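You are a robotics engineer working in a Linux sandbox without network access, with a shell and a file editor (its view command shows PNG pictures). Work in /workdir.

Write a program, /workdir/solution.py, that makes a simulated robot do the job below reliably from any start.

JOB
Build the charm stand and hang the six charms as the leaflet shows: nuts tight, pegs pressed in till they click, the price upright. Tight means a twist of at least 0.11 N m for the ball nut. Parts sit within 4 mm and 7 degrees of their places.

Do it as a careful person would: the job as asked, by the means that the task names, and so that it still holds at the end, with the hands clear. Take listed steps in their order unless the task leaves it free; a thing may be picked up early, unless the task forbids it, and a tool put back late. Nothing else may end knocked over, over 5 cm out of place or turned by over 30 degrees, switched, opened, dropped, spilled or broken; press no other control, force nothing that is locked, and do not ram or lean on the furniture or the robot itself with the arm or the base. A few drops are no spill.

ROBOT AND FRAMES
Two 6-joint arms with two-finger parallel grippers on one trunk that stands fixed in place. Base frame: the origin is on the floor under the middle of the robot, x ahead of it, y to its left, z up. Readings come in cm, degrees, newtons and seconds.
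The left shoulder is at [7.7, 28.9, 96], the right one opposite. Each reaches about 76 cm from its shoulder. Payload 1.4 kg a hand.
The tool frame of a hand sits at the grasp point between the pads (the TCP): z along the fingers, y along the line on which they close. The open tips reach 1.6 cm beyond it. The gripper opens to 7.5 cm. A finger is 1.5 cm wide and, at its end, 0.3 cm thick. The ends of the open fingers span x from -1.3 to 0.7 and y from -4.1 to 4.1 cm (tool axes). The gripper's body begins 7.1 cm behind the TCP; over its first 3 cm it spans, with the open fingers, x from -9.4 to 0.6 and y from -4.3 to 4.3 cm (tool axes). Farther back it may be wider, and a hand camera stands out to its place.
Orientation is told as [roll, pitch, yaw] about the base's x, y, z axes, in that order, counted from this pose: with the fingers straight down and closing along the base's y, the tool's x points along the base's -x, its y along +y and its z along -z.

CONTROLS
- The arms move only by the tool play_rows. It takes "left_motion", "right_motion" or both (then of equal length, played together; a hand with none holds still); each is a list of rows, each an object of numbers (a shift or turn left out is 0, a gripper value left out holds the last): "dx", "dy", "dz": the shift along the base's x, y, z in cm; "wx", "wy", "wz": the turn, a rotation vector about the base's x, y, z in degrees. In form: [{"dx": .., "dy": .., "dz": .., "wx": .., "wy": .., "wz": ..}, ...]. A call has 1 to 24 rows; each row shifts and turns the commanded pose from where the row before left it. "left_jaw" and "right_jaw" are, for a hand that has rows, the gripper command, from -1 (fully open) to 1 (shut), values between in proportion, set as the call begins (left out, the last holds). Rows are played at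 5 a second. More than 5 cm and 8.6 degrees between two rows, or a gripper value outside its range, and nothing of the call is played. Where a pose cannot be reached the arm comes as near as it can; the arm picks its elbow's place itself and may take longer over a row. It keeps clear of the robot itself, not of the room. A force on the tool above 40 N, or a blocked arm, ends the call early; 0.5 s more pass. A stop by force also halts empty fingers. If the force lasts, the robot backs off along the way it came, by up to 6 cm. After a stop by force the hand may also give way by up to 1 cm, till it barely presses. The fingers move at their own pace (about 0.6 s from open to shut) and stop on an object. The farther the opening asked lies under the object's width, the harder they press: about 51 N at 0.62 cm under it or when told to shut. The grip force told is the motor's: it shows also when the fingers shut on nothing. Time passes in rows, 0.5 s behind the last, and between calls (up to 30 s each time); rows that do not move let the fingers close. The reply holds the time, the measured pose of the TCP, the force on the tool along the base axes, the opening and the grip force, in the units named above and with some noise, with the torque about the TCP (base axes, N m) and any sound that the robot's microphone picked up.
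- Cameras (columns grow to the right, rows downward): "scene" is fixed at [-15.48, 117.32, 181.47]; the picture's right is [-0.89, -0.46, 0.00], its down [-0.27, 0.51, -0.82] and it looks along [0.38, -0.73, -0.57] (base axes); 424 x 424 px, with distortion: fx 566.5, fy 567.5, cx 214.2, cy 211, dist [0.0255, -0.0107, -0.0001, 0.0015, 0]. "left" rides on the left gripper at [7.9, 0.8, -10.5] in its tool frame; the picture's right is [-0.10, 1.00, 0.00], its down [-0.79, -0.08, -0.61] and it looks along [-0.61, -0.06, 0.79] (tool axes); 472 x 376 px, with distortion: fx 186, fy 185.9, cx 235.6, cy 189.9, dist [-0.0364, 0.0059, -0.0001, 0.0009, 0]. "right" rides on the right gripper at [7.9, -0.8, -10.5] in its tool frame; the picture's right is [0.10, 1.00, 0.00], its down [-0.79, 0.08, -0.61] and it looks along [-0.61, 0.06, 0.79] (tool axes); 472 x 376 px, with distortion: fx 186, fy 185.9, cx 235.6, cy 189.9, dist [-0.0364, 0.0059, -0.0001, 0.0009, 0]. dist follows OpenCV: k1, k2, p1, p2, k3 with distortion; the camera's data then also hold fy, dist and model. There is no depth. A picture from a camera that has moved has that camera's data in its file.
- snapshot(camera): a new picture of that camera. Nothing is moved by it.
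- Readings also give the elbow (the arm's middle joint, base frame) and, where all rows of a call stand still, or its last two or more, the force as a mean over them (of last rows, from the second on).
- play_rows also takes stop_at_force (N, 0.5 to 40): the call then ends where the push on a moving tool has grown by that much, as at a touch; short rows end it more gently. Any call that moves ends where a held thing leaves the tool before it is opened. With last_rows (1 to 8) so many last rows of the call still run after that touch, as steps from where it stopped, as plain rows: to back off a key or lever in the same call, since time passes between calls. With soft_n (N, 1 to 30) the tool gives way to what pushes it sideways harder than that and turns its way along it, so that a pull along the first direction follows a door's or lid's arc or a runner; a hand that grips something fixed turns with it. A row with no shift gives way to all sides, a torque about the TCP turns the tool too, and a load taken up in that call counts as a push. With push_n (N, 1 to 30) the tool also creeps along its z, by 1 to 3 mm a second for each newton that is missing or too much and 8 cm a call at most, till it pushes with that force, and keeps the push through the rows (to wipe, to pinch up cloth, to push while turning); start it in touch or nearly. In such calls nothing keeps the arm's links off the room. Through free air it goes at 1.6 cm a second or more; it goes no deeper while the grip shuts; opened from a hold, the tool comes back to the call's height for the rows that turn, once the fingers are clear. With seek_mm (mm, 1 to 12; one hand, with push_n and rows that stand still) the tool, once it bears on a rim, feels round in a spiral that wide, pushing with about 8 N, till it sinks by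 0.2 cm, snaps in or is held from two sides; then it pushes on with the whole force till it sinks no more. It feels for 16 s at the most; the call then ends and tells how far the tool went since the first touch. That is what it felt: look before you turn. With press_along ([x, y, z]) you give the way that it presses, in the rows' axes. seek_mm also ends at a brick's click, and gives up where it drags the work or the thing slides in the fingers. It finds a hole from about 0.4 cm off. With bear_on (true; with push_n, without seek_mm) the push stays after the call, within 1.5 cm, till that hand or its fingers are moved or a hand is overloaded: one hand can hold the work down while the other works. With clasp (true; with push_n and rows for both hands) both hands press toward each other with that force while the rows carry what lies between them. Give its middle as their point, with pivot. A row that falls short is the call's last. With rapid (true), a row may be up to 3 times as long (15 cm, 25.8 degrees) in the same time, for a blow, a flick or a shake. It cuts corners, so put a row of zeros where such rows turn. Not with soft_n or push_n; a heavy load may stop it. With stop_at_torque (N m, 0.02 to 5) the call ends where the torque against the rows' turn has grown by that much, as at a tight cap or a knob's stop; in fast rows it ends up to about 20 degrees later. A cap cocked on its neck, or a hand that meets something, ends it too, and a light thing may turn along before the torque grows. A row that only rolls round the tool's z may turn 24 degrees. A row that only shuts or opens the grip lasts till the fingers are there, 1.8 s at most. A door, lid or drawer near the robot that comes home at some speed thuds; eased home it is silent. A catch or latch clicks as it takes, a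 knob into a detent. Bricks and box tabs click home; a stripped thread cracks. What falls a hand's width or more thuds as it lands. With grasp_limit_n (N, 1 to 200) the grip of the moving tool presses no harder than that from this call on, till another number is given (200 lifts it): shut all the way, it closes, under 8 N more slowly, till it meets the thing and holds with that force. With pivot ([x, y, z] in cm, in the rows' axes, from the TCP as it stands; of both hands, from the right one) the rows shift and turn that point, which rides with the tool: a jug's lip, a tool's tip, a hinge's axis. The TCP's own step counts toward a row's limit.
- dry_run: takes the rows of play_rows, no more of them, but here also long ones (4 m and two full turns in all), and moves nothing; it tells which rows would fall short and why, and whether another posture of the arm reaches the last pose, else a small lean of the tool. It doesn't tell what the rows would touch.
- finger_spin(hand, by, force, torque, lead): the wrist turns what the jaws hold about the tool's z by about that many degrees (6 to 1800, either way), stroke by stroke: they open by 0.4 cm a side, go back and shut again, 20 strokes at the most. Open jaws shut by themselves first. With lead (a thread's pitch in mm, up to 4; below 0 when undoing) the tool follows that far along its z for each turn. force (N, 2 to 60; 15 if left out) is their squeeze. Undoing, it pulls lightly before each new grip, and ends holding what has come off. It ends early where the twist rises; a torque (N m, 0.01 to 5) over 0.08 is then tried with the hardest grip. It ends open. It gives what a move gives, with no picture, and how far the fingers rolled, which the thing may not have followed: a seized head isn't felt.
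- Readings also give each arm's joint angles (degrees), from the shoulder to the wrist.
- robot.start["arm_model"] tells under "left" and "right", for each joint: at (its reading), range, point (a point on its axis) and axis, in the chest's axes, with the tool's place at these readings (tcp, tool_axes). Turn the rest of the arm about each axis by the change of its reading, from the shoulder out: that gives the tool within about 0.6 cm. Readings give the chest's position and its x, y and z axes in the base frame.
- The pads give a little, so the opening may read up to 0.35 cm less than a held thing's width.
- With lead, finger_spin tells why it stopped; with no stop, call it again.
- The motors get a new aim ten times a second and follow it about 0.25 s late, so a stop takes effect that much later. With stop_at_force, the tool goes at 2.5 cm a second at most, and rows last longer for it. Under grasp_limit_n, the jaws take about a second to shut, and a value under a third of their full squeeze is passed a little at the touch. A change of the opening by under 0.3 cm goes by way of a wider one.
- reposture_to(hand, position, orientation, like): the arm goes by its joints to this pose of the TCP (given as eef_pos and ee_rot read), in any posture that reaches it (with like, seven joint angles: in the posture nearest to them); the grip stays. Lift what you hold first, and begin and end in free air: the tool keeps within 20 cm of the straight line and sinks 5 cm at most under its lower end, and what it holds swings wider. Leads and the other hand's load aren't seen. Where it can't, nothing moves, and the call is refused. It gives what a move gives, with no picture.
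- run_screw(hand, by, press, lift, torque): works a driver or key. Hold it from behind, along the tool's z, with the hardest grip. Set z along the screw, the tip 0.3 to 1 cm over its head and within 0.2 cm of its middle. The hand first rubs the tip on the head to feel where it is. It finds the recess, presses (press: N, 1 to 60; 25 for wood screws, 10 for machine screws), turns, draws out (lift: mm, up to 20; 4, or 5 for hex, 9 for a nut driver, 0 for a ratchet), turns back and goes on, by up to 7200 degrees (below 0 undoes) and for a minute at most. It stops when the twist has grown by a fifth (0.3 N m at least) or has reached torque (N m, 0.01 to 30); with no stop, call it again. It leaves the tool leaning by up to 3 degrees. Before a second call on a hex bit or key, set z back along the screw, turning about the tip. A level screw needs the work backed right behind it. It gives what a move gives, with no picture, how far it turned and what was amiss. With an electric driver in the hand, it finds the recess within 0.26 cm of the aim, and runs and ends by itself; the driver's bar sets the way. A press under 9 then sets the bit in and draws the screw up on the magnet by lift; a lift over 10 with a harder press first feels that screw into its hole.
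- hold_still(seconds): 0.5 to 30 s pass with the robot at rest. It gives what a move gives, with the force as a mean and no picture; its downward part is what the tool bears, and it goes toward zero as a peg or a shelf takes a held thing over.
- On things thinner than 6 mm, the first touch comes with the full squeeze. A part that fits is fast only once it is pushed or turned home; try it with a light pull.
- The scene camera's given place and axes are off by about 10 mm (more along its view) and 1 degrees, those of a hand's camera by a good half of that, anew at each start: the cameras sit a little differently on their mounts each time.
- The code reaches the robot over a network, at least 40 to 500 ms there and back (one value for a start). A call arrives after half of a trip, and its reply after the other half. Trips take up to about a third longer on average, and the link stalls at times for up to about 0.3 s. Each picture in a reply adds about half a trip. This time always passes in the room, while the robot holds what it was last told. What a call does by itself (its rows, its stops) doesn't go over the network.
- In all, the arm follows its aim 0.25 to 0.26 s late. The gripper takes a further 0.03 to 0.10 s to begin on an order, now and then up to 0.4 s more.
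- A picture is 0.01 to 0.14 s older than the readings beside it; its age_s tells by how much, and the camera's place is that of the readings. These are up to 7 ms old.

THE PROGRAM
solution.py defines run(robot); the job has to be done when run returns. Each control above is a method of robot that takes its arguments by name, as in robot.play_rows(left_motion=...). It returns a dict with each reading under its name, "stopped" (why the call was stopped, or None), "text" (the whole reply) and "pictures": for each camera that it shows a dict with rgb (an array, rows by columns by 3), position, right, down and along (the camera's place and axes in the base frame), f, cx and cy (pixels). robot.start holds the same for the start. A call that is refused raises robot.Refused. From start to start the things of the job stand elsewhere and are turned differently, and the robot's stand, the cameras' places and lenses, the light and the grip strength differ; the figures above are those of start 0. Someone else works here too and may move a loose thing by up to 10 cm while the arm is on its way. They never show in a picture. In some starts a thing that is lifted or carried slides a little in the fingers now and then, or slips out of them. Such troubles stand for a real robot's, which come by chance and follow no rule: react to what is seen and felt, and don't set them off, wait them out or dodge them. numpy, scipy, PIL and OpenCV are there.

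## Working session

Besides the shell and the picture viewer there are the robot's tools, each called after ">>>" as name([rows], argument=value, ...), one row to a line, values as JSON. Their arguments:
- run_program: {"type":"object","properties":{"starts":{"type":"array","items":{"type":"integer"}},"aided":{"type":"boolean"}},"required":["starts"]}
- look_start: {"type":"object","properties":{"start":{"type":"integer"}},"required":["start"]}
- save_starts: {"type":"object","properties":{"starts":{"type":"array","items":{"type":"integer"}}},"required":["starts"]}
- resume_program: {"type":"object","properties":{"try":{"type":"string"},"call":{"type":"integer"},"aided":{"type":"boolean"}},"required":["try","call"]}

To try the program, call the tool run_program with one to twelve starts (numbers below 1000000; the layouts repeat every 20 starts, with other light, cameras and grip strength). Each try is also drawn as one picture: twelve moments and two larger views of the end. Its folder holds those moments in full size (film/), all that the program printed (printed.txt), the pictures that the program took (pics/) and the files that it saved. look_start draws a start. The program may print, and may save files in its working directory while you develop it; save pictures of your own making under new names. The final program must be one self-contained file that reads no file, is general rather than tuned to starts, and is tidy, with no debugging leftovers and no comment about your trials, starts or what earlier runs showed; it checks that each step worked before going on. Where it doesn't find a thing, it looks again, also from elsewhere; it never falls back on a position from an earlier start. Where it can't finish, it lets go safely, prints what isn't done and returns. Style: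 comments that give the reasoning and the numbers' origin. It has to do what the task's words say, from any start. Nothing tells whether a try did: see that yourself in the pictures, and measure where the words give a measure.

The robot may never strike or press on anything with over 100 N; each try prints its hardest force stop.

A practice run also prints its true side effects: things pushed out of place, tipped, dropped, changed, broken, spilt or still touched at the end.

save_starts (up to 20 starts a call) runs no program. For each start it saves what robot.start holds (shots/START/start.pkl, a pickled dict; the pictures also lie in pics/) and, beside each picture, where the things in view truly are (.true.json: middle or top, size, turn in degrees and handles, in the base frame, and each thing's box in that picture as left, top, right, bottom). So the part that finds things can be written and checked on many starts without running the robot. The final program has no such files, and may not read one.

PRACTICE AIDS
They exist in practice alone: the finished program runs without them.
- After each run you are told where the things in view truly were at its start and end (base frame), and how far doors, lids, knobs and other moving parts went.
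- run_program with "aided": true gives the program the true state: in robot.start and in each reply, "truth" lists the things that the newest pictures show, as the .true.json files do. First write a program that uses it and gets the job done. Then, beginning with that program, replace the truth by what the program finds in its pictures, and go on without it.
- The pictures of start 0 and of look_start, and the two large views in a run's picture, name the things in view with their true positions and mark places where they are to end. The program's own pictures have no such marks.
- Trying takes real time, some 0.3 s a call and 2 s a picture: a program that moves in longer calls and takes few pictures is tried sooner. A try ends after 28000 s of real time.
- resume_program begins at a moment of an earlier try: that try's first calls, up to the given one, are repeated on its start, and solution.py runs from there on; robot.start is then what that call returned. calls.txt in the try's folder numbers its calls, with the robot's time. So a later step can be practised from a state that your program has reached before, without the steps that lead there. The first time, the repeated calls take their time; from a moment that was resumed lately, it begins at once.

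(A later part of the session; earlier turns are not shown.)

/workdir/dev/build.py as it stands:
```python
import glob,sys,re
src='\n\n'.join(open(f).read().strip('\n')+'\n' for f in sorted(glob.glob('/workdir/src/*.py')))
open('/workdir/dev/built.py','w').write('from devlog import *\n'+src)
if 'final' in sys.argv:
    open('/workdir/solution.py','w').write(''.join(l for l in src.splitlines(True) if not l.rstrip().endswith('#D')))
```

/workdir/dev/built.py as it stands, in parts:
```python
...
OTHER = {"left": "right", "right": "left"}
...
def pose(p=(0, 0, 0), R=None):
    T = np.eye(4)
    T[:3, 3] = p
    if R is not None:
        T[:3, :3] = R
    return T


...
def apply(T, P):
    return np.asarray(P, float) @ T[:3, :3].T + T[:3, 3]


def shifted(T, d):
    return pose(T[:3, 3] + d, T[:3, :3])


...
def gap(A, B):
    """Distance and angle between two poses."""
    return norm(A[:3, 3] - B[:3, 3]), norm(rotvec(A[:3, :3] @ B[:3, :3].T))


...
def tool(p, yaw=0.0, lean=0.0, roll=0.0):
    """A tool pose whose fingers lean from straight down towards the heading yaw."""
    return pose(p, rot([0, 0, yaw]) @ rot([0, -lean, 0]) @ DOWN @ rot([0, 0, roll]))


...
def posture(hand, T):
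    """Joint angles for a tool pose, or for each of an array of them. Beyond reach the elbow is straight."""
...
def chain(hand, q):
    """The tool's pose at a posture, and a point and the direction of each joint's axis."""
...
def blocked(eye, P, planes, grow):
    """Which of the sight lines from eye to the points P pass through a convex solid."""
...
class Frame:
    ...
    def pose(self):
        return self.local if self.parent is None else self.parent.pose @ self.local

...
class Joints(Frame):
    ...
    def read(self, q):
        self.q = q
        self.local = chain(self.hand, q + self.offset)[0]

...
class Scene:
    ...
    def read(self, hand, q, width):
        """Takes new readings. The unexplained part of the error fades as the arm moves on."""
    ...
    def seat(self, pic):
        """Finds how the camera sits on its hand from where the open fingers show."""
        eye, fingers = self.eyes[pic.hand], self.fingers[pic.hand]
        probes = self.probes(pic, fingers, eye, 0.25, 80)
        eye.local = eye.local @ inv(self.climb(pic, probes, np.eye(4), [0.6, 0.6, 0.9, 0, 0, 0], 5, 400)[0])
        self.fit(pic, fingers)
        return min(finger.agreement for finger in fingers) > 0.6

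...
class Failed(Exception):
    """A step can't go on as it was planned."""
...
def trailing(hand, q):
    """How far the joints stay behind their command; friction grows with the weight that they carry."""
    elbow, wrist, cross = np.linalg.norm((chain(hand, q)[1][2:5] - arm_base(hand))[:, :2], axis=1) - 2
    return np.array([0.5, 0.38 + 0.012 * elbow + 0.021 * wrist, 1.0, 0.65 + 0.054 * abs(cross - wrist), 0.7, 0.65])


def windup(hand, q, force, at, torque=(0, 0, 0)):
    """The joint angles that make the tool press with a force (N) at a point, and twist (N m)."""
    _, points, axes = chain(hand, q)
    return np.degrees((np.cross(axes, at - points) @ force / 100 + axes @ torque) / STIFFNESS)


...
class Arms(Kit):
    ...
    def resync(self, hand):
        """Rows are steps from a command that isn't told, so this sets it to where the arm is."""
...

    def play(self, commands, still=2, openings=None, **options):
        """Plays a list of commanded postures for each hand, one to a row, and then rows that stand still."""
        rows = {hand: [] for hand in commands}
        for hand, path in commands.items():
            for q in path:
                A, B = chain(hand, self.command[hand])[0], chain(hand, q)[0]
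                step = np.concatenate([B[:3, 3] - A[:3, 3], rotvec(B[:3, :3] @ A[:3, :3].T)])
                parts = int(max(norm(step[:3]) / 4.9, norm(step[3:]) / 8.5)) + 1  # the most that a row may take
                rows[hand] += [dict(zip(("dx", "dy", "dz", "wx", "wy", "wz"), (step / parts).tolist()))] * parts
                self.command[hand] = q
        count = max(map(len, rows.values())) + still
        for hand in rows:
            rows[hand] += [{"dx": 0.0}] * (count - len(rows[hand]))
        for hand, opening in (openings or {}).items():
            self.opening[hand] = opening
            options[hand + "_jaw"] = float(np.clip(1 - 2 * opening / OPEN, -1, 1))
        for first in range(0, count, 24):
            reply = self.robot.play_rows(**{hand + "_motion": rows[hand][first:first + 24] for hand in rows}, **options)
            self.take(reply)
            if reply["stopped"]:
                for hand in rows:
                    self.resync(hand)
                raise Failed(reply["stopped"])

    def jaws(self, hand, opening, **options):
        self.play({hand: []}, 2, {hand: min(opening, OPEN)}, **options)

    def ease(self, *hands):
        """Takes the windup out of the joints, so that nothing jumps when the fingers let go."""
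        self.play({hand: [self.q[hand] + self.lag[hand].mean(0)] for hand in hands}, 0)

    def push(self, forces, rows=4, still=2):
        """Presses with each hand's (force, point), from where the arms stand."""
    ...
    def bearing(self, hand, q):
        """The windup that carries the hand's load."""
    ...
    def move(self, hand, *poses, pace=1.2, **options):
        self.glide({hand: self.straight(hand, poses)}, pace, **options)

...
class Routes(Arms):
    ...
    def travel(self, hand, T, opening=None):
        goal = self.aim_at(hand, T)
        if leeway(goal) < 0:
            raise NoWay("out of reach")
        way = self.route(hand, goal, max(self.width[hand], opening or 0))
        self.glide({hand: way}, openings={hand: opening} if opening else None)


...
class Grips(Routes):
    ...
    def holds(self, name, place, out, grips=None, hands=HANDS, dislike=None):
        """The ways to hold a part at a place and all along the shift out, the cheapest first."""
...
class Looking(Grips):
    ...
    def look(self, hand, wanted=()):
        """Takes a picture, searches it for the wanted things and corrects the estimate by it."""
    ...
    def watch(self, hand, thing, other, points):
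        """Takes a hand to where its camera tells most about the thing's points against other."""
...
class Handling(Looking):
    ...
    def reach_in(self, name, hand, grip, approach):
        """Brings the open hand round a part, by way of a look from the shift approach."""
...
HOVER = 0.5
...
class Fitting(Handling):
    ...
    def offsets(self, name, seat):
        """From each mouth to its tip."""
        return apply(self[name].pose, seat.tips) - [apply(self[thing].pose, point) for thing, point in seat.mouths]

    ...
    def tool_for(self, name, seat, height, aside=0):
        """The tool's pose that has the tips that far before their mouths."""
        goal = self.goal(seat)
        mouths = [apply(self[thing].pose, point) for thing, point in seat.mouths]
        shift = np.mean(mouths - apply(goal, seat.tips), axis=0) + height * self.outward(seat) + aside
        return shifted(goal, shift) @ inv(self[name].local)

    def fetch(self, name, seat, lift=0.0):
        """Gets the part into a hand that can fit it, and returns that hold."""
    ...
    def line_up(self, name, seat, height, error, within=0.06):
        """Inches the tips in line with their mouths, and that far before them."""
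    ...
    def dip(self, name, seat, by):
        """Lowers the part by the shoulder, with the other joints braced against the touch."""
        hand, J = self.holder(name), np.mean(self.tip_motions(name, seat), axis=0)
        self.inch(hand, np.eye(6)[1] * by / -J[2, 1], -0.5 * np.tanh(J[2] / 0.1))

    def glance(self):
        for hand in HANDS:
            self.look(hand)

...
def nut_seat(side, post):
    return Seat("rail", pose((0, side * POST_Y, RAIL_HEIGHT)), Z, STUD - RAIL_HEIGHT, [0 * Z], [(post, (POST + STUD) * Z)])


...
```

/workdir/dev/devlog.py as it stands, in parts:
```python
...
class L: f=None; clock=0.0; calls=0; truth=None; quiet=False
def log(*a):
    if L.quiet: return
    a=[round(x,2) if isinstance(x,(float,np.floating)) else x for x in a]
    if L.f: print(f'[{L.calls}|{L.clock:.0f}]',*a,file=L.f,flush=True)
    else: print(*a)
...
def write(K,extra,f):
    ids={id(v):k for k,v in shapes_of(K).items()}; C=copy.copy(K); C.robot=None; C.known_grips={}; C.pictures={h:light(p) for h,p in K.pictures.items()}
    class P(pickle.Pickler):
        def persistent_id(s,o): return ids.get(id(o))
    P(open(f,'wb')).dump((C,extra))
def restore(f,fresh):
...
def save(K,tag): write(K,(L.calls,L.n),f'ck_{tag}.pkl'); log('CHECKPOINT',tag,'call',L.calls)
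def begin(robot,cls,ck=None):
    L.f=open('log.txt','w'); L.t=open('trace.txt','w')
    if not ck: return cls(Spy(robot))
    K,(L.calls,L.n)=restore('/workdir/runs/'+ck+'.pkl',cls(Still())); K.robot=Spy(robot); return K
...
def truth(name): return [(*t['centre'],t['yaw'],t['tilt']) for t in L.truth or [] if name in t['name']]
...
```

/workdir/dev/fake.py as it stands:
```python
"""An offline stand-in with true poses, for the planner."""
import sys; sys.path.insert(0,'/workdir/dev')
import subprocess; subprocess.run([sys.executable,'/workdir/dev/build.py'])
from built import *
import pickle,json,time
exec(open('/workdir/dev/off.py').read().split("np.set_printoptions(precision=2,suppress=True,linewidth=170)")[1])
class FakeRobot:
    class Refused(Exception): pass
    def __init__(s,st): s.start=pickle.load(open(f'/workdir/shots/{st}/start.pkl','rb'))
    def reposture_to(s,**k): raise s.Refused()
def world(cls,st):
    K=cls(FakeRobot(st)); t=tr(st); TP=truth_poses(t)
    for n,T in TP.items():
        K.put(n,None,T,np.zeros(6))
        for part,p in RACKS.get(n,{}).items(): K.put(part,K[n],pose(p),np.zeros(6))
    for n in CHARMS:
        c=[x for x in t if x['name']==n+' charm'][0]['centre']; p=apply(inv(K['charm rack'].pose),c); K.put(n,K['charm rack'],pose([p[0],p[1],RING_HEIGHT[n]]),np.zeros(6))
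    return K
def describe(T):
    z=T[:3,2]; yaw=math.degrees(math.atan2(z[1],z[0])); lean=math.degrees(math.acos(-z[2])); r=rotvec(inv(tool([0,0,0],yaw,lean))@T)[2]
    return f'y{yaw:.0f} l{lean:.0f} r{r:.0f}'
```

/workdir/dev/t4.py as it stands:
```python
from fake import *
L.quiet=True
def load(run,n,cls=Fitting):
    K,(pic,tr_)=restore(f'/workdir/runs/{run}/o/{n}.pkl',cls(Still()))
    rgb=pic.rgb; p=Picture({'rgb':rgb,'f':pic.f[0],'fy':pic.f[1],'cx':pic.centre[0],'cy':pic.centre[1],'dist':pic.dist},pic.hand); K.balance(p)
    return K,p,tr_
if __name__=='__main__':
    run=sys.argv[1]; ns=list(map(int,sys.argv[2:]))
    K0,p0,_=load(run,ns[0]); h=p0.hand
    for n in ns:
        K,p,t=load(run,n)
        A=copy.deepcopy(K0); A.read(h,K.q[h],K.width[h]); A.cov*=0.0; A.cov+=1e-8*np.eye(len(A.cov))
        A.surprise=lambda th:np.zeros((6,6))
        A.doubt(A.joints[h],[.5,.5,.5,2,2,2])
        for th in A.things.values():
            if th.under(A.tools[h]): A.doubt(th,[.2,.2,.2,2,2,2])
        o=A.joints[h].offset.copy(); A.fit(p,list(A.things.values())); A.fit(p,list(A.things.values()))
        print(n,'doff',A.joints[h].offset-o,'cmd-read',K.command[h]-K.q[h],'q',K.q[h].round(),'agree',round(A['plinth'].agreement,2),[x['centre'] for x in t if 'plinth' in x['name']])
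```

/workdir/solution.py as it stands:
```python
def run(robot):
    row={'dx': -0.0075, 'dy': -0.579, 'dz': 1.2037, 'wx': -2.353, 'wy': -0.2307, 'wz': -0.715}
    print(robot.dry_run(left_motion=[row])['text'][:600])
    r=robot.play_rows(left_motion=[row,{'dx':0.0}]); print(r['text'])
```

>>> resume_program(try="016_start7", call=75)

```text
start 7: the program ran to its end; ended at 112 s after 2 calls; force stops 0; side effects: cs post1 is still touched; picture: runs/017_start7/film.png
truly, at the start (base frame, cm): stand plinth middle [59.4, -3.0, 74.9], turned -99.0 degrees; stand post middle [61.7, 28.0, 83.5], turned -82.0 degrees; stand post middle [62.7, 21.1, 83.5], turned -82.0 degrees; peg rail middle [35.7, -9.3, 75.2], turned -83.0 degrees; star charm middle [51.5, -38.6, 77.8], turned -110.0 degrees; flower charm middle [44.9, -30.3, 77.9], turned -110.0 degrees; cloud charm middle [59.9, -41.6, 77.5], turned -110.0 degrees; butterfly charm middle [53.3, -33.3, 77.8], turned -110.0 degrees; tree charm middle [43.0, -35.6, 77.8], turned -110.0 degrees; house charm middle [61.8, -36.3, 77.8], turned -110.0 degrees; header sign middle [53.8, 23.4, 77.9], turned -82.0 degrees; price board middle [45.9, 22.2, 77.7], turned -82.0 degrees; ball nut middle [39.2, 22.3, 75.2], turned 5.0 degrees; ball nut middle [36.6, 31.7, 75.2], turned 99.0 degrees; charm peg middle [43.7, 3.9, 75.8], turned -86.0 degrees; charm peg middle [44.0, -0.2, 75.8], turned -86.0 degrees
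truly, at the end (base frame, cm): stand plinth middle [59.4, -3.0, 74.9], turned -99.0 degrees; stand post middle [63.7, 10.7, 82.9], turned -98.0 degrees; stand post middle [59.4, -17.4, 84.6], turned -99.0 degrees; peg rail middle [35.7, -9.3, 75.2], turned -83.0 degrees; star charm middle [51.5, -38.6, 77.8], turned -110.0 degrees; flower charm middle [44.9, -30.3, 77.9], turned -110.0 degrees; cloud charm middle [59.9, -41.6, 77.5], turned -110.0 degrees; butterfly charm middle [53.3, -33.3, 77.8], turned -110.0 degrees; tree charm middle [43.0, -35.6, 77.8], turned -110.0 degrees; house charm middle [61.8, -36.3, 77.8], turned -110.0 degrees; header sign middle [53.8, 23.4, 77.9], turned -82.0 degrees; price board middle [45.9, 22.2, 77.7], turned -82.0 degrees; ball nut middle [39.2, 22.3, 75.2], turned 5.0 degrees; ball nut middle [36.6, 31.7, 75.2], turned 99.0 degrees; charm peg middle [43.7, 3.9, 75.8], turned -86.0 degrees; charm peg middle [44.0, -0.2, 75.8], turned -86.0 degrees
every row is in reach
clock: 111.7
left_eef_pos: [57.91, -18.47, 91.96]
left_ee_rot: [-26.9, -84.0, 18.5]
left_contact_force: [0.9, 0.2, 0.7]
left_moment: [0.02, 0.0, -0.01]
left_gripper_width: 1.7
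left_finger_force: 59.3
left_joint angles: [51.9, 68.9, 0.0, 50.2, -21.7, 133.2, 7.8]
left_elbow: [22.42, 9.01, 105.51]
right_eef_pos: [56.5, -32.29, 95.0]
right_ee_rot: [1.1, -22.7, -0.4]
right_contact_force: [0.0, 0.3, -0.2]
right_moment: [0.04, 0.0, -0.01]
right_gripper_width: 7.49
right_finger_force: 0.1
right_joint angles: [-3.1, 44.4, 0.0, 50.1, 62.8, 87.8, -2.5]
right_elbow: [26.48, -31.09, 114.89]
left joints allow a turn about the tool's z of: [60.0, -110.0]
chest position: [-0.01, -0.01, 95.99]
chest axes: [[1.0, 0.0, 0.0], [0.0, 1.0, 0.0], [0.0, 0.0, 1.0]]
stops so far: 1
stopped in row 2 (left hand): the arm was blocked; the commanded pose is now the measured one
```

```bash
cd /workdir/dev; cat > t7.py <<'E'
from t4 import *
K,p,t=load('016_start7',27)
A=chain('left',K.command['left'])[0]; B=chain('left',K.motors['left'])[0]
print(A[:3,3],B[:3,3],gap(A,B))
A2=pose(A[:3,3]+[-.0075,-.579,1.2037],rot([-2.353,-.23,-.715])@A[:3,:3]); print(posture('left',A2), A2[:3,3]-[57.91,-18.47,91.96],gap(A2,B), trailing('left',K.q['left']),K.bearing('left',K.q['left']))
import glob
for run in ('016_start0','016_start2','016_start7','015_start7'):
    best=[]
    for f in glob.glob(f'/workdir/runs/{run}/o/*.pkl'):
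        K,_=restore(f,K)
        for h in HANDS: best.append((*gap(chain(h,K.command[h])[0],chain(h,K.motors[h])[0]),np.abs(K.command[h]-K.motors[h]).max(),h,f[-8:]))
    print(run,sorted(best)[-3:])
E
python3 t7.py; sed -n 66,80p ../runs/010_start7/log.txt | cut -c1-330; grep -n "bear" -B3 -A10 ../runs/010_start7/solution.py | head -60
```

```text
[ 58.13 -18.1   94.64] [ 58.03 -18.37  91.99] (2.6669224236057416, 2.647692934501512)
[ 51.85  66.16  49.66 -22.34 133.23   8.53] [ 0.21 -0.21  3.89] (3.8680112237927444, 4.611909574699963) [0.5  1.71 1.   1.05 0.7  0.65] [ 0.   -0.22 -0.14 -0.5   0.04  0.01]
016_start0 [(2.235769662766724, 2.5467219423331136, np.float64(2.054685829324427), 'right', 'o/63.pkl'), (2.7673368620426015, 2.470118108960551, np.float64(2.0857936856078894), 'left', '/o/7.pkl'), (2.9002224040589817, 2.770640050582727, np.float64(2.137403733083943), 'left', 'o/17.pkl')]
016_start2 [(2.0444897814425604, 1.8339916059929808, np.float64(2.4053849409792036), 'left', 'o/44.pkl'), (2.40912446426359, 1.9996114547570156, np.float64(2.0441012096835607), 'left', 'o/17.pkl'), (2.613696672248573, 2.151453118613412, np.float64(1.9231028090066502), 'left', '/o/7.pkl')]
016_start7 [(2.2941382963047015, 2.000031338623835, np.float64(1.9153422780874507), 'left', '/o/7.pkl'), (2.6669224236057416, 2.647692934501512, np.float64(2.6387014854807234), 'left', 'o/26.pkl'), (2.6669224236057416, 2.647692934501512, np.float64(2.6387014854807234), 'left', 'o/27.pkl')]
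015_start7 [(2.2424037444431915, 1.9877943812990113, np.float64(1.718527995200322), 'left', '/o/7.pkl'), (2.2857357728121226, 2.5687383433446755, np.float64(1.8536030140313358), 'left', 'o/12.pkl'), (2.2857357728121226, 2.5687383433446755, np.float64(1.8536030140313358), 'left', 'o/13.pkl')]
RAW stop4 86.0 stopped in row 15 (right hand): the force on the tool changed by as much as was asked; the commanded pose now lies on the row's line, as far along as the tool got [60.17, -10.2, 76.4] [2.5, -49.7, -1.7] [-0.5, 0.0, 0.6] [-0.02, -0.05, 0.03] ["stopped in row 15 (right hand): the force on the tool changed by as much
{'stopped': None, 'text': 'every row is in reach', 'every row is in reach': '', 'truth': [{'name': 'stand plinth', 'centre': [59.4, -3.0, 74.9], 'size': [32.4, 10.0, 1.8], 'yaw': -99.0, 'tilt': 0, 'foot_top_z': [74.0, 75.8]}, {'name': 'stand post', 'centre': [61.7, 28.0, 83.5], 'size': [1.8, 1.8, 17.4], 'yaw': -82.0, 'tilt': 0, 
RAW still 87.5 None [60.17, -10.2, 76.42] [2.5, -49.7, -1.7] [0.0, -0.6, 0.6] [0.01, -0.05, -0.02] []
RAW up1 88.9 None [59.78, -10.35, 76.47] [1.7, -48.6, -1.0] [0.3, 0.2, 0.0] [0.04, -0.05, -0.01] []
RAW up1 90.4 None [59.37, -10.5, 76.9] [0.9, -47.4, -0.4] [0.4, 0.5, -1.5] [0.04, -0.04, -0.01] []
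RAW dn1 91.9 None [59.39, -10.55, 76.88] [0.9, -47.4, -0.5] [-0.1, -0.7, 0.5] [-0.05, 0.03, 0.01] []
RAW push8 94.6 None [60.58, -10.03, 76.31] [3.4, -50.8, -2.4] [-2.0, -0.5, 2.8] [-0.03, 0.0, 0.0] []
RAW still 95.9 None [60.63, -10.02, 76.31] [3.4, -51.0, -2.4] [-1.4, -1.3, 2.4] [-0.03, 0.01, 0.03] []
RAW push20 98.6 None [62.29, -9.0, 76.07] [6.3, -53.7, -3.7] [-6.4, -3.0, 19.4] [-0.11, 2.86, 0.34] []
RAW still 99.8 None [62.29, -8.98, 76.07] [6.3, -53.7, -3.7] [-5.8, -2.9, 19.4] [-0.08, 2.68, 0.3] []
RAW seek 116.7 None [63.69, -9.17, 75.92] [8.1, -54.5, -6.3] [-2.9, -0.6, 10.2] [0.02, -0.05, 0.0] ['the right tool went since the first touch: [1.46, -0.22, -0.13]']
RAW still 118.0 None [63.69, -9.18, 75.92] [8.1, -54.5, -6.3] [-3.2, 0.2, 10.5] [0.01, -0.08, 0.0] []
RAW bear 121.2 stopped in row 10 (right hand): the arm was blocked (hand on something outside); the commanded pose is now the measured one [64.82, -8.72, 75.89] [11.5, -57.3, -9.2] [-0.8, -0.1, 0.9] [0.03, 0.02, -0.01] ['stops so far: 1', 'stopped in row 10 (right hand): the arm was blocked (hand on something outside); the comma
clock: 122.9
left_eef_pos: [24.93, 40.25, 104.1]
24-    raw([{}]*3,'still'); raw([dict(dz=.5)]*2+[{}]*2,'up1'); raw([dict(dz=.5)]*2+[{}]*2,'up1'); raw([dict(dz=-.5)]*2+[{}]*2,'dn1')
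25-    raw([{}]*10,'push8',push_n=8,press_along=[0,0,-1]); raw([{}]*3,'still'); raw([{}]*10,'push20',push_n=20,press_along=[0,0,-1]); raw([{}]*3,'still')
26-    raw([{}]*10,'seek',push_n=10,press_along=[0,0,-1],seek_mm=5); raw([{}]*3,'still')
27:    raw([{}]*10,'bear',push_n=15,press_along=[0,0,-1],bear_on=True)
28-    b.r=robot.hold_still(seconds=1); b.p(b.r['text'])
29-    raw([dict(dx=-.4)]*8+[{}]*2,'drag',push_n=8,press_along=[0,0,-1])
30-    raw([dict(dz=1)]*8+[{}]*2,'up')
31-    T=tool([pl[0]-1,pl[1]-8,86],0,45)
32-    b.r=robot.reposture_to(hand=h,position=list(T[:3,3]),orientation=[0,-45,0]); b.p(b.r['text'])
33-    b.save()
```

```bash
cd /workdir; cat > solution.py <<'E'
import sys; sys.path.insert(0,'/workdir/dev')
from built import *
@guarded
def run(robot):
    K=begin(robot,Fitting,'016_start2/ck_frame')
    for h,p,yaw,lean in (('left',(36,40,75.8),10,10),('left',(58,42,75.5),10,40),('left',(45,42,75.2),10,55)):
        K.travel(h,tool(np.array(p)+3*Z,yaw,lean),0.01); K.move(h,tool(p,yaw,lean),free=False)
        q0=K.q[h].copy(); at=apply(K.tools[h].pose,(0,0,1.6))
        for F in range(1,40):
            extra=windup(h,q0,-F*Z,at); extra+=np.clip(extra,-1,1)*trailing(h,q0)
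            c=q0+extra; t=L.clock
            try: K.play({h:[c]},2); st=''
            except Failed as e: st='STOP'
            log(F,gap(chain(h,c)[0],chain(h,K.motors[h])[0]),c-K.motors[h],K.tools[h].pose[:3,3],K.robot.last[h+'_contact_force'],L.clock-t,st)
            if st: break
        K.move(h,tool(np.array(p)+8*Z,yaw,lean),free=False)
E
```

```text
(no output)
```

>>> resume_program(try="016_start2", call=141)

```text
start 2: the program ran to its end; ended at 350 s after 79 calls; force stops 0; side effects: none; picture: runs/018_start2/film.png
truly, at the start (base frame, cm): stand plinth middle [59.2, -4.7, 74.9], turned -90.0 degrees; stand post middle [66.0, 27.4, 83.5], turned -90.0 degrees; stand post middle [66.0, 20.4, 83.5], turned -90.0 degrees; peg rail middle [37.0, -8.1, 75.2], turned -89.0 degrees; star charm middle [56.8, -34.4, 77.8], turned -90.0 degrees; flower charm middle [47.8, -28.8, 77.9], turned -90.0 degrees; cloud charm middle [65.8, -34.4, 77.5], turned -90.0 degrees; butterfly charm middle [56.8, -28.8, 77.8], turned -90.0 degrees; tree charm middle [47.8, -34.4, 77.8], turned -90.0 degrees; house charm middle [65.8, -28.8, 77.8], turned -90.0 degrees; header sign middle [57.5, 24.0, 77.9], turned -90.0 degrees; price board middle [49.5, 24.0, 77.7], turned -90.0 degrees; ball nut middle [39.2, 21.5, 75.2], turned -31.0 degrees; ball nut middle [39.4, 12.0, 75.2], turned -87.0 degrees; charm peg middle [48.5, 6.8, 75.8], turned -92.0 degrees; charm peg middle [48.3, 2.7, 75.8], turned -92.0 degrees
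truly, at the end (base frame, cm): stand plinth middle [59.1, -4.7, 74.9], turned -90.0 degrees; stand post middle [61.4, 9.5, 82.9], turned -90.0 degrees; stand post middle [61.3, -18.9, 82.9], turned 89.0 degrees; peg rail middle [61.4, -4.7, 89.5], turned -90.0 degrees; star charm middle [56.8, -34.4, 77.8], turned -90.0 degrees; flower charm middle [47.8, -28.8, 77.9], turned -90.0 degrees; cloud charm middle [65.8, -34.4, 77.5], turned -90.0 degrees; butterfly charm middle [56.8, -28.8, 77.8], turned -90.0 degrees; tree charm middle [47.8, -34.4, 77.8], turned -90.0 degrees; house charm middle [65.8, -28.8, 77.8], turned -90.0 degrees; header sign middle [57.5, 24.0, 77.9], turned -90.0 degrees; price board middle [49.5, 24.0, 77.7], turned -90.0 degrees; ball nut middle [39.2, 21.5, 75.2], turned -31.0 degrees; ball nut middle [39.4, 12.0, 75.2], turned -87.0 degrees; charm peg middle [48.5, 6.8, 75.8], turned -92.0 degrees; charm peg middle [48.3, 2.7, 75.8], turned -92.0 degrees
```

```bash
cd /workdir; sed 's/np.float64//g' runs/018_start2/log.txt | awk 'NR%3==0 || /STOP|!!/' | cut -c1-220
```

```text
[146|251] 3 (1.2800688939562253, 1.8916191346227935) [ 0.09  1.22  0.7  -0.06 -0.27  0.07] [35.56 39.77 75.8 ] [-1.0, 0.5, 4.8] 1.3 
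[149|254] 6 (2.399327179727617, 3.6220597602058424) [ 0.17  2.19  1.33  0.07 -0.41  0.19] [35.59 39.76 75.78] [1.0, -0.3, 9.5] 1.2 
[152|258] 9 (3.236906778705068, 4.780687213716244) [ 0.14  2.66  2.09 -0.03 -0.69  0.21] [35.61 39.78 75.75] [1.1, -0.7, 14.5] 1.3 
[155|262] 12 (3.831881090675319, 5.75945639173915) [ 0.05  3.26  2.36  0.04 -0.97  0.16] [35.59 39.79 75.71] [0.6, 0.6, 16.2] 1.2 
[158|265] 15 (4.45097479360399, 6.740159679797864) [ 0.15  3.87  2.67  0.08 -1.21  0.3 ] [35.58 39.79 75.68] [1.8, 0.6, 18.7] 1.2 
[161|269] 18 (4.995752734247147, 7.600965090235984) [ 0.25  4.42  2.92  0.11 -1.38  0.35] [35.51 39.77 75.62] [0.7, 0.5, 20.7] 1.2 
[164|272] 21 (5.5424793605819485, 8.47591299034793) [ 0.27  5.02  3.17  0.11 -1.59  0.41] [35.42 39.77 75.57] [1.2, 0.8, 23.2] 1.2 
[167|276] 24 (6.003180022237527, 9.245367123422414) [ 0.3   5.55  3.34  0.16 -1.77  0.39] [35.28 39.75 75.46] [0.8, 1.0, 24.4] 1.2 
[170|280] 27 (6.5632643473485075, 10.10918967520157) [ 0.19  6.07  3.68  0.14 -1.93  0.42] [35.24 39.75 75.41] [1.5, 1.2, 27.1] 1.2 
[173|283] 30 (6.939491618062332, 10.659208808028493) [ 0.19  6.28  4.03  0.13 -2.02  0.47] [35.11 39.68 75.18] [0.1, 0.6, 29.2] 1.2 
[176|287] 33 (7.462547455492762, 11.428058453375897) [ 0.27  6.63  4.44  0.11 -2.17  0.59] [35.05 39.68 75.06] [1.5, 1.8, 31.6] 1.2 
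[179|291] 36 (8.0261591303156, 12.389989081479438) [ 0.25  7.23  4.66  0.23 -2.33  0.62] [35.01 39.67 75.01] [1.3, 2.0, 33.9] 1.2 
[182|294] 39 (8.629575178075633, 13.352100549134864) [ 0.28  7.85  4.97  0.25 -2.47  0.69] [35.   39.68 74.99] [1.7, 1.9, 36.3] 1.2 
[188|306] 3 (4.554260105140916, 6.83298892193779) [ 0.07  2.42  1.33  3.07 -0.13  0.32] [57.84 42.06 75.77] [-2.1, -1.4, 6.6] 1.2 
[191|310] 6 (7.112961252655778, 11.00726802398484) [ 0.12  3.37  2.35  5.24 -0.36  0.55] [57.8  42.07 75.65] [0.7, 0.4, 8.1] 1.2 
[194|313] 9 (9.321548650039789, 14.78045618982523) [ 0.01  4.33  3.02  7.36 -0.64  0.74] [57.68 42.06 75.46] [-1.0, 0.4, 11.7] 1.3 
[197|317] 12 (11.521819395706865, 18.55026320961274) [ 0.05  5.41  3.61  9.45 -0.84  0.89] [57.55 42.03 75.34] [-0.5, 0.4, 14.5] 1.2 
[200|321]   !! play_rows stops so far: 1 | stopped in row 3 (left hand): the arm was blocked (hand on something outside); the commanded pose is now the measured one
[201|322]   !! reposture_to stops so far: 1
[201|322] 15 (14.621627035981565, 23.715208040145797) [ 0.08  7.15  4.33 12.16 -0.83  0.92] [57.83 41.97 75.76] [-2.5, -1.0, 3.4] 2.6 STOP
[202|324]   !! play_rows stops so far: 1
[203|327]   !! play_rows stops so far: 1
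[204|329]   !! play_rows stops so far: 1
[205|330]   !! play_rows stops so far: 1
[206|331]   !! play_rows stops so far: 1
[206|331] 2 (2.6449708092793975, 4.830914134139499) [ 0.    0.97  0.83  2.99 -0.03  0.22] [45.51 42.38 75.6 ] [0.9, 0.4, 3.1] 1.2 
[207|332]   !! play_rows stops so far: 1
[208|334]   !! play_rows stops so far: 1
[209|335]   !! play_rows stops so far: 1
[209|335] 5 (5.615752030368476, 10.302900305171018) [0.16 2.17 1.66 6.39 0.15 0.53] [45.4  42.32 75.56] [2.0, 0.8, 6.6] 1.2 
[210|336]   !! play_rows stops so far: 1
[211|337]   !! play_rows stops so far: 1
[212|338]   !! play_rows stops so far: 1
[212|338] 8 (7.905241431450497, 14.786811475113542) [0.19 2.93 2.12 9.67 0.11 0.46] [45.26 42.31 75.44] [1.3, 1.2, 7.8] 1.2 
[213|340]   !! play_rows stops so far: 1
[214|341]   !! play_rows stops so far: 1
[215|342]   !! play_rows stops so far: 1
[215|342] 11 (9.96788042535393, 18.87839566588441) [ 0.3   3.68  2.5  12.62  0.19  0.55] [45.  42.3 75.2] [1.8, 1.3, 11.6] 1.2 
[216|343]   !! play_rows stops so far: 1
[217|344]   !! play_rows stops so far: 1
[218|346]   !! play_rows stops so far: 2 | stopped in row 3 (left hand): the arm was blocked (hand on something outside); the commanded pose is now the measured one
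[219|347]   !! reposture_to stops so far: 2
[219|347] 14 (13.078542252234206, 24.652970290882678) [ 0.15  5.05  3.27 16.35  0.26 -0.17] [45.33 42.36 75.58] [-0.6, -0.4, -0.3] 2.6 STOP
[220|350]   !! play_rows stops so far: 2
```

```bash
cd /workdir; cat > solution.py <<'E'
def run(robot):
    def p(r): print(r['clock'],r['left_eef_pos'],r['left_joint angles'],r['left_contact_force'],r['stopped'])
    p(robot.play_rows(right_motion=[dict(dx=-3.,dy=-1.,dz=1.)]*4+[{'dx':0.}]*2))
    row={'dx': -0.0075, 'dy': -0.579, 'dz': 1.2037, 'wx': -2.353, 'wy': -0.2307, 'wz': -0.715}
    p(robot.play_rows(left_motion=[row,{'dx':0.0}]))
    for i in range(8): p(robot.play_rows(left_motion=[{'dz':0.7},{'dx':0.0}]))
E
```

```text
(no output)
```

>>> resume_program(try="016_start7", call=75)

```text
start 7: the program ran to its end; ended at 123 s after 10 calls; force stops 0; side effects: cs post1 is still touched; picture: runs/019_start7/film.png
truly, at the start (base frame, cm): stand plinth middle [59.4, -3.0, 74.9], turned -99.0 degrees; stand post middle [61.7, 28.0, 83.5], turned -82.0 degrees; stand post middle [62.7, 21.1, 83.5], turned -82.0 degrees; peg rail middle [35.7, -9.3, 75.2], turned -83.0 degrees; star charm middle [51.5, -38.6, 77.8], turned -110.0 degrees; flower charm middle [44.9, -30.3, 77.9], turned -110.0 degrees; cloud charm middle [59.9, -41.6, 77.5], turned -110.0 degrees; butterfly charm middle [53.3, -33.3, 77.8], turned -110.0 degrees; tree charm middle [43.0, -35.6, 77.8], turned -110.0 degrees; house charm middle [61.8, -36.3, 77.8], turned -110.0 degrees; header sign middle [53.8, 23.4, 77.9], turned -82.0 degrees; price board middle [45.9, 22.2, 77.7], turned -82.0 degrees; ball nut middle [39.2, 22.3, 75.2], turned 5.0 degrees; ball nut middle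 [36.6, 31.7, 75.2], turned 99.0 degrees; charm peg middle [43.7, 3.9, 75.8], turned -86.0 degrees; charm peg middle [44.0, -0.2, 75.8], turned -86.0 degrees
truly, at the end (base frame, cm): stand plinth middle [59.4, -3.0, 74.9], turned -99.0 degrees; stand post middle [63.7, 10.7, 82.9], turned -98.0 degrees; stand post middle [59.0, -16.9, 84.5], turned -99.0 degrees; peg rail middle [35.7, -9.3, 75.2], turned -83.0 degrees; star charm middle [51.5, -38.6, 77.8], turned -110.0 degrees; flower charm middle [44.9, -30.3, 77.9], turned -110.0 degrees; cloud charm middle [59.9, -41.6, 77.5], turned -110.0 degrees; butterfly charm middle [53.3, -33.3, 77.8], turned -110.0 degrees; tree charm middle [43.0, -35.6, 77.8], turned -110.0 degrees; house charm middle [61.8, -36.3, 77.8], turned -110.0 degrees; header sign middle [53.8, 23.4, 77.9], turned -82.0 degrees; price board middle [45.9, 22.2, 77.7], turned -82.0 degrees; ball nut middle [39.2, 22.3, 75.2], turned 5.0 degrees; ball nut middle [36.6, 31.7, 75.2], turned 99.0 degrees; charm peg middle [43.7, 3.9, 75.8], turned -86.0 degrees; charm peg middle [44.0, -0.2, 75.8], turned -86.0 degrees
111.8 [57.98, -18.36, 92.13] [51.8, 68.8, 0.0, 50.1, -21.7, 133.3, 7.3] [2.9, -4.1, -1.3] None
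112.9 [57.95, -18.41, 92.53] [51.9, 68.4, 0.0, 50.2, -21.8, 133.2, 7.5] [1.0, -0.9, -0.6] None
114.5 [57.93, -18.5, 92.62] [51.9, 68.3, 0.0, 50.1, -21.7, 133.2, 7.8] [0.1, -0.5, -0.1] stopped in row 2 (left hand): the arm was blocked; the commanded pose is now the measured one
115.6 [57.93, -18.46, 92.59] [51.9, 68.3, 0.0, 50.2, -21.5, 133.2, 7.8] [-0.6, 0.6, -0.7] None
116.7 [57.88, -18.33, 92.3] [51.9, 68.2, 0.0, 50.3, -20.4, 133.2, 7.8] [-0.9, 1.3, -1.7] None
117.7 [57.82, -18.27, 92.23] [51.9, 68.1, 0.0, 50.1, -19.5, 133.2, 7.8] [-0.2, 0.2, -1.1] None
119.3 [57.73, -18.26, 91.88] [51.9, 68.3, 0.0, 49.7, -18.3, 133.2, 7.9] [0.3, -0.9, -2.0] stopped in row 2 (left hand): the arm was blocked; the commanded pose is now the measured one
120.4 [57.7, -18.26, 91.88] [51.9, 68.2, 0.0, 49.8, -18.2, 133.2, 7.9] [0.0, -1.1, -0.4] None
121.4 [57.68, -18.27, 91.93] [51.9, 68.2, 0.0, 49.8, -18.1, 133.2, 7.9] [-0.4, -0.4, 0.3] None
122.5 [57.72, -18.18, 91.96] [51.9, 68.1, 0.0, 49.6, -17.3, 133.1, 7.9] [-0.5, 0.6, -0.4] None
```

```bash
cd /workdir
python3 - <<'E'
import re
s=open('src/50_arms.py').read()
s=s.replace('''                for hand in rows:
                    self.resync(hand)
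                raise Failed(reply["stopped"])
''','''                for hand in rows:
                    self.resync(hand)
                # At full stretch, friction alone holds the arm so far behind that it is taken for blocked.
                if "was blocked;" not in reply["stopped"] or count > 4:
                    raise Failed(reply["stopped"])
''')
open('src/50_arms.py','w').write(s)
E
python3 dev/build.py; cat > solution.py <<'E'
import sys; sys.path.insert(0,'/workdir/dev')
from built import *
def tell(K,tag):
    K.robot.snapshot(camera='scene'); log(tag,truth('post'),truth('plinth'),truth('rail'),K.tools['left'].pose[:3,3],K.robot.last['left_contact_force'])
@guarded
def run(robot):
    K=begin(robot,Fitting,'016_start2/ck_frame'); h='left'
    hold=[x for x in K.holds('post 0',K['post 0'].pose,1.5*Z,hands=[h]) if x.grip.pose[2,3]<9][0]
    g=hold.grip._replace(pose=hold.turn@hold.grip.pose)
    K.reach_in('post 0',h,g,hold.approach); K.jaws(h,0); T=K.tools[h].pose; tell(K,'gripped')
    for F in (0,10,22):
        if F:
            K.push({h:(-F*Z,K['post 0'].pose[:3,3])}); tell(K,f'pressed {F}'); K.ease(h)
        T=K.tools[h].pose
        K.push({h:(4*Z,K['post 0'].pose[:3,3])}); tell(K,'pulled'); K.move(h,T,free=False); tell(K,'down')
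    K.move(h,shifted(T,[3,0,0]),free=False); tell(K,'x')
    K.move(h,shifted(T,[0,-7,0]),free=False); tell(K,'y')
    K.ease(h); K.jaws(h,4); K.move(h,shifted(K.tools[h].pose,hold.approach)); tell(K,'end')
E
```

```text
(no output)
```

>>> resume_program(try="016_start2", call=141, aided=true)

```text
start 2: the program ran to its end; ended at 255 s after 9 calls; force stops 0; side effects: cs post0 is still touched; picture: runs/020_start2/film.png
truly, at the start (base frame, cm): stand plinth middle [59.2, -4.7, 74.9], turned -90.0 degrees; stand post middle [66.0, 27.4, 83.5], turned -90.0 degrees; stand post middle [66.0, 20.4, 83.5], turned -90.0 degrees; peg rail middle [37.0, -8.1, 75.2], turned -89.0 degrees; star charm middle [56.8, -34.4, 77.8], turned -90.0 degrees; flower charm middle [47.8, -28.8, 77.9], turned -90.0 degrees; cloud charm middle [65.8, -34.4, 77.5], turned -90.0 degrees; butterfly charm middle [56.8, -28.8, 77.8], turned -90.0 degrees; tree charm middle [47.8, -34.4, 77.8], turned -90.0 degrees; house charm middle [65.8, -28.8, 77.8], turned -90.0 degrees; header sign middle [57.5, 24.0, 77.9], turned -90.0 degrees; price board middle [49.5, 24.0, 77.7], turned -90.0 degrees; ball nut middle [39.2, 21.5, 75.2], turned -31.0 degrees; ball nut middle [39.4, 12.0, 75.2], turned -87.0 degrees; charm peg middle [48.5, 6.8, 75.8], turned -92.0 degrees; charm peg middle [48.3, 2.7, 75.8], turned -92.0 degrees
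truly, at the end (base frame, cm): stand plinth middle [59.5, -4.9, 74.9], turned -92.0 degrees; stand post middle [61.9, 9.3, 83.9], turned -90.0 degrees; stand post middle [61.2, -19.1, 82.9], turned 87.0 degrees; peg rail middle [61.5, -4.8, 90.1], turned -91.0 degrees; star charm middle [56.8, -34.4, 77.8], turned -90.0 degrees; flower charm middle [47.8, -28.8, 77.9], turned -90.0 degrees; cloud charm middle [65.8, -34.4, 77.5], turned -90.0 degrees; butterfly charm middle [56.8, -28.8, 77.8], turned -90.0 degrees; tree charm middle [47.8, -34.4, 77.8], turned -90.0 degrees; house charm middle [65.8, -28.8, 77.8], turned -90.0 degrees; header sign middle [57.5, 24.0, 77.9], turned -90.0 degrees; price board middle [49.5, 24.0, 77.7], turned -90.0 degrees; ball nut middle [39.2, 21.5, 75.2], turned -31.0 degrees; ball nut middle [39.4, 12.0, 75.2], turned -87.0 degrees; charm peg middle [48.5, 6.8, 75.8], turned -92.0 degrees; charm peg middle [48.3, 2.7, 75.8], turned -92.0 degrees
```

```bash
cd /workdir; grep -v LOOK runs/020_start2/log.txt | cut -c1-260
```

```text
[146|251]   at grip [-0.05 -0.06  0.01] [ 0.37  0.27 -0.05]
[148|252] gripped [(61.4, 9.4, 82.9, -90.0, 0), (61.3, -19.0, 82.9, 89.0, 1)] [(59.1, -4.7, 74.9, -90.0, 0)] [(61.4, -4.9, 89.5, -90.0, 90)] [60.26 11.04 81.67] [-2.2, 0.7, 1.4]
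[149|254]   !! play_rows stops so far: 1 | stopped in row 6 (left hand): the arm was blocked; the commanded pose is now the measured one
[150|255]   !! reposture_to stops so far: 1
[150|255] CRASH Traceback (most recent call last):
  File "/workdir/dev/devlog.py", line 73, in run
    try: f(robot)
         ~^^^^^^^
  File "solution.py", line 15, in run
    K.push({h:(4*Z,K['post 0'].pose[:3,3])}); tell(K,'pulled'); K.move(h,T,free=False); tell(K,'down')
    ~~~~~~^^^^^^^^^^^^^^^^^^^^^^^^^^^^^^^^^^
  File "/workdir/dev/built.py", line 1141, in push
    self.play(commands, still)
    ~~~~~~~~~^^^^^^^^^^^^^^^^^
  File "/workdir/dev/built.py", line 1124, in play
    raise Failed(reply["stopped"])
built.Failed: stopped in row 6 (left hand): the arm was blocked; the commanded pose is now the measured one
```

```bash
cd /workdir; cat > solution.py <<'E'
import sys; sys.path.insert(0,'/workdir/dev')
from built import *
def tell(K,tag):
    K.robot.snapshot(camera='scene'); log(tag,truth('post'),truth('plinth'),truth('rail'),K.tools['left'].pose[:3,3],K.robot.last['left_contact_force'])
def soft(f,*a,**k):
    try: f(*a,**k)
    except Failed as e: pass
@guarded
def run(robot):
    K=begin(robot,Fitting,'016_start2/ck_frame'); h='left'
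    hold=[x for x in K.holds('post 0',K['post 0'].pose,1.5*Z,hands=[h]) if x.grip.pose[2,3]<9][0]
    g=hold.grip._replace(pose=hold.turn@hold.grip.pose)
    K.reach_in('post 0',h,g,hold.approach); K.jaws(h,0); T=K.tools[h].pose; tell(K,'gripped')
    for F in (6,12,22):
        soft(K.push,{h:(-F*Z,K['post 0'].pose[:3,3])}); tell(K,f'pressed {F}'); K.ease(h)
        T=K.tools[h].pose
        soft(K.move,h,shifted(T,.8*Z),free=False); tell(K,'pulled'); soft(K.move,h,T,free=False); tell(K,'down')
    soft(K.move,h,shifted(T,[2,0,0]),free=False); tell(K,'x')
    soft(K.move,h,shifted(T,[0,-8,0]),free=False); tell(K,'y')
    K.ease(h); K.jaws(h,4); soft(K.move,h,shifted(K.tools[h].pose,hold.approach)); tell(K,'end')
E
```

```text
(no output)
```

>>> resume_program(try="016_start2", call=141, aided=true)

```text
start 2: the program ran to its end; ended at 282 s after 38 calls; force stops 0; side effects: none; picture: runs/021_start2/film.png
truly, at the start (base frame, cm): stand plinth middle [59.2, -4.7, 74.9], turned -90.0 degrees; stand post middle [66.0, 27.4, 83.5], turned -90.0 degrees; stand post middle [66.0, 20.4, 83.5], turned -90.0 degrees; peg rail middle [37.0, -8.1, 75.2], turned -89.0 degrees; star charm middle [56.8, -34.4, 77.8], turned -90.0 degrees; flower charm middle [47.8, -28.8, 77.9], turned -90.0 degrees; cloud charm middle [65.8, -34.4, 77.5], turned -90.0 degrees; butterfly charm middle [56.8, -28.8, 77.8], turned -90.0 degrees; tree charm middle [47.8, -34.4, 77.8], turned -90.0 degrees; house charm middle [65.8, -28.8, 77.8], turned -90.0 degrees; header sign middle [57.5, 24.0, 77.9], turned -90.0 degrees; price board middle [49.5, 24.0, 77.7], turned -90.0 degrees; ball nut middle [39.2, 21.5, 75.2], turned -31.0 degrees; ball nut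 middle [39.4, 12.0, 75.2], turned -87.0 degrees; charm peg middle [48.5, 6.8, 75.8], turned -92.0 degrees; charm peg middle [48.3, 2.7, 75.8], turned -92.0 degrees
truly, at the end (base frame, cm): stand plinth middle [58.9, -10.2, 74.9], turned -91.0 degrees; stand post middle [61.3, 3.9, 82.9], turned -90.0 degrees; stand post middle [60.9, -24.5, 82.9], turned 89.0 degrees; peg rail middle [61.2, -10.3, 89.5], turned -91.0 degrees; star charm middle [56.8, -34.7, 77.8], turned -91.0 degrees; flower charm middle [47.8, -29.0, 77.9], turned -91.0 degrees; cloud charm middle [65.8, -34.8, 77.5], turned -91.0 degrees; butterfly charm middle [56.8, -29.1, 77.8], turned -91.0 degrees; tree charm middle [47.8, -34.6, 77.8], turned -91.0 degrees; house charm middle [65.8, -29.2, 77.8], turned -91.0 degrees; header sign middle [57.5, 24.0, 77.9], turned -90.0 degrees; price board middle [49.5, 24.0, 77.7], turned -90.0 degrees; ball nut middle [39.2, 21.5, 75.2], turned -31.0 degrees; ball nut middle [39.4, 12.0, 75.2], turned -87.0 degrees; charm peg middle [48.4, 6.9, 75.8], turned -90.0 degrees; charm peg middle [48.3, 2.7, 75.8], turned -92.0 degrees
```

```bash
cd /workdir; grep -v LOOK runs/021_start2/log.txt | cut -c1-260
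```

```text
[146|250]   at grip [-0.1  -0.05 -0.02] [0.23 0.19 0.07]
[148|252] gripped [(61.4, 9.4, 82.9, -90.0, 0), (61.3, -19.0, 82.9, 89.0, 0)] [(59.1, -4.7, 74.9, -90.0, 0)] [(61.4, -4.8, 89.5, -90.0, 90)] [60.25 11.03 81.75] [-2.2, 0.6, 1.2]
[150|254] pressed 6 [(61.4, 9.4, 82.9, -90.0, 0), (61.3, -19.0, 82.9, 89.0, 0)] [(59.1, -4.7, 74.9, -90.0, 0)] [(61.4, -4.8, 89.5, -90.0, 90)] [60.22 10.98 81.55] [2.0, -0.4, 6.0]
[153|256] pulled [(61.3, 9.5, 82.9, -91.0, 0), (61.3, -18.9, 82.9, 89.0, 0)] [(59.1, -4.7, 74.9, -90.0, 0)] [(61.3, -4.8, 89.5, -90.0, 90)] [60.12 11.1  81.78] [2.2, -0.9, -3.5]
[155|258] down [(61.3, 9.5, 82.9, -91.0, 0), (61.3, -18.9, 82.9, 89.0, 0)] [(59.1, -4.7, 74.9, -90.0, 0)] [(61.3, -4.8, 89.5, -90.0, 90)] [60.15 11.05 81.74] [0.1, -0.1, 1.3]
[156|260]   !! play_rows stops so far: 1 | stopped in row 6 (left hand): the arm was blocked; the commanded pose is now the measured one
[157|261]   !! reposture_to stops so far: 1
[158|261] pressed 12 [(61.2, 9.5, 82.9, -91.0, 0), (61.3, -18.9, 82.9, 89.0, 0)] [(59.1, -4.7, 74.9, -90.0, 0)] [(61.3, -4.7, 89.5, -90.0, 90)] [60.1  11.08 81.69] [-0.4, 0.5, 1.5]
[159|262]   !! play_rows stops so far: 1
[160|264]   !! play_rows stops so far: 1
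[161|264] pulled [(61.1, 9.5, 82.9, -91.0, 0), (61.3, -18.9, 82.9, 90.0, 0)] [(59.0, -4.7, 74.9, -90.0, 0)] [(61.3, -4.7, 89.5, -90.0, 90)] [60.   11.12 81.76] [1.6, -0.4, -2.8]
[162|265]   !! play_rows stops so far: 1
[163|265] down [(61.2, 9.5, 82.9, -91.0, 0), (61.3, -18.9, 82.9, 90.0, 0)] [(59.0, -4.7, 74.9, -90.0, 0)] [(61.3, -4.7, 89.5, -90.0, 90)] [60.06 11.1  81.72] [-2.8, 0.4, 2.3]
[164|268]   !! play_rows stops so far: 2 | stopped in row 10 (left hand): the arm was blocked; the commanded pose is now the measured one
[165|269]   !! reposture_to stops so far: 2
[166|269] pressed 22 [(60.9, 9.6, 82.9, -91.0, 0), (61.3, -18.8, 82.9, 90.0, 0)] [(58.9, -4.6, 74.9, -89.0, 0)] [(61.1, -4.6, 89.5, -89.0, 90)] [59.73 11.18 81.72] [-0.7, -0.1, 0.3]
[167|270]   !! play_rows stops so far: 2
[168|272]   !! play_rows stops so far: 2
[169|272] pulled [(60.8, 9.7, 82.9, -91.0, 0), (61.3, -18.8, 82.9, 90.0, 0)] [(58.8, -4.6, 74.9, -89.0, 0)] [(61.1, -4.6, 89.5, -89.0, 90)] [59.62 11.21 81.77] [1.6, -0.6, -2.7]
[170|273]   !! play_rows stops so far: 2
[171|273] down [(60.8, 9.7, 82.9, -91.0, 0), (61.3, -18.8, 82.9, 90.0, 0)] [(58.8, -4.6, 74.9, -89.0, 0)] [(61.1, -4.6, 89.5, -89.0, 90)] [59.64 11.21 81.75] [-0.7, 0.6, 2.1]
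[172|275]   !! play_rows stops so far: 2
[173|275] x [(62.7, 9.4, 82.9, -91.0, 0), (61.2, -19.0, 82.9, 86.0, 0)] [(59.7, -4.7, 74.9, -93.0, 0)] [(62.0, -4.8, 89.5, -93.0, 90)] [61.51 11.05 81.77] [-3.7, 0.5, 1.4]
[174|278]   !! play_rows stops so far: 2
[175|278] y [(61.3, 3.7, 82.9, -88.0, 2), (60.9, -24.7, 82.9, 89.0, 2)] [(58.9, -10.2, 74.9, -91.0, 0)] [(61.1, -10.7, 89.6, -91.0, 90)] [60.22  5.11 81.84] [-2.4, 4.8, 1.5]
[176|279]   !! play_rows stops so far: 2
[177|280]   !! play_rows stops so far: 2
[178|282]   !! play_rows stops so far: 2
[179|282] end [(61.3, 3.9, 82.9, -90.0, 0), (60.9, -24.5, 82.9, 89.0, 0)] [(58.9, -10.2, 74.9, -91.0, 0)] [(61.2, -10.3, 89.5, -91.0, 90)] [56.37  5.25 82.84] [2.4, -2.3, -1.7]
```

```bash
cd /workdir
python3 - <<'E'
s=open('src/50_arms.py').read()
s=s.replace('''                # At full stretch, friction alone holds the arm so far behind that it is taken for blocked.
                if "was blocked;" not in reply["stopped"] or count > 4:
                    raise Failed(reply["stopped"])
''','''                # Friction at full stretch, or a push that was asked for, also counts as a block.
                if "blocked" not in reply["stopped"] or not (insist or count < 5):
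                    raise Failed(reply["stopped"])
''').replace("def play(self, commands, still=2, openings=None, **options):","def play(self, commands, still=2, openings=None, insist=False, **options):")
s=s.replace("        self.play(commands, still)\n","        self.play(commands, still, insist=True)\n")
open('src/50_arms.py','w').write(s)
E
python3 dev/build.py; cat >> dev/devlog.py <<'E'
def soft(f,*a,**k):
    import built
    try: return f(*a,**k)
    except built.Failed as e: log('failed:',str(e)[:100])
def tell(K,tag,*names):
    K.robot.snapshot(camera='scene'); log(tag,*[truth(n) for n in names])
E
cat > solution.py <<'E'
import sys; sys.path.insert(0,'/workdir/dev')
from built import *
@guarded
def run(robot):
    K=begin(robot,Fitting,'016_start2/ck_frame'); n='nut 0'; seat=nut_seat(1,'post 0')
    hold=K.fetch(n,seat); h=hold.hand; log(h,K[n].local)
    K.travel(h,K.tool_for(n,seat,1.8)); K.look(h); K.watch(OTHER[h],K[n],K[seat.base],seat.tips); K.look(OTHER[h])
    K.move(h,K.tool_for(n,seat,HOVER+.1)); K.glance(); save(K,'nut')
    for i in range(3):
        K.line_up(n,seat,HOVER,np.zeros((1,3))); K.glance(); tell(K,'lined','nut','post'); log(K.offsets(n,seat))
        K.dip(n,seat,1.1); K.glance(); tell(K,'dipped','nut','post'); log(K.offsets(n,seat)); save(K,f'dip{i}')
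        K.dip(n,seat,-HOVER)
E
```

```text
(no output)
```

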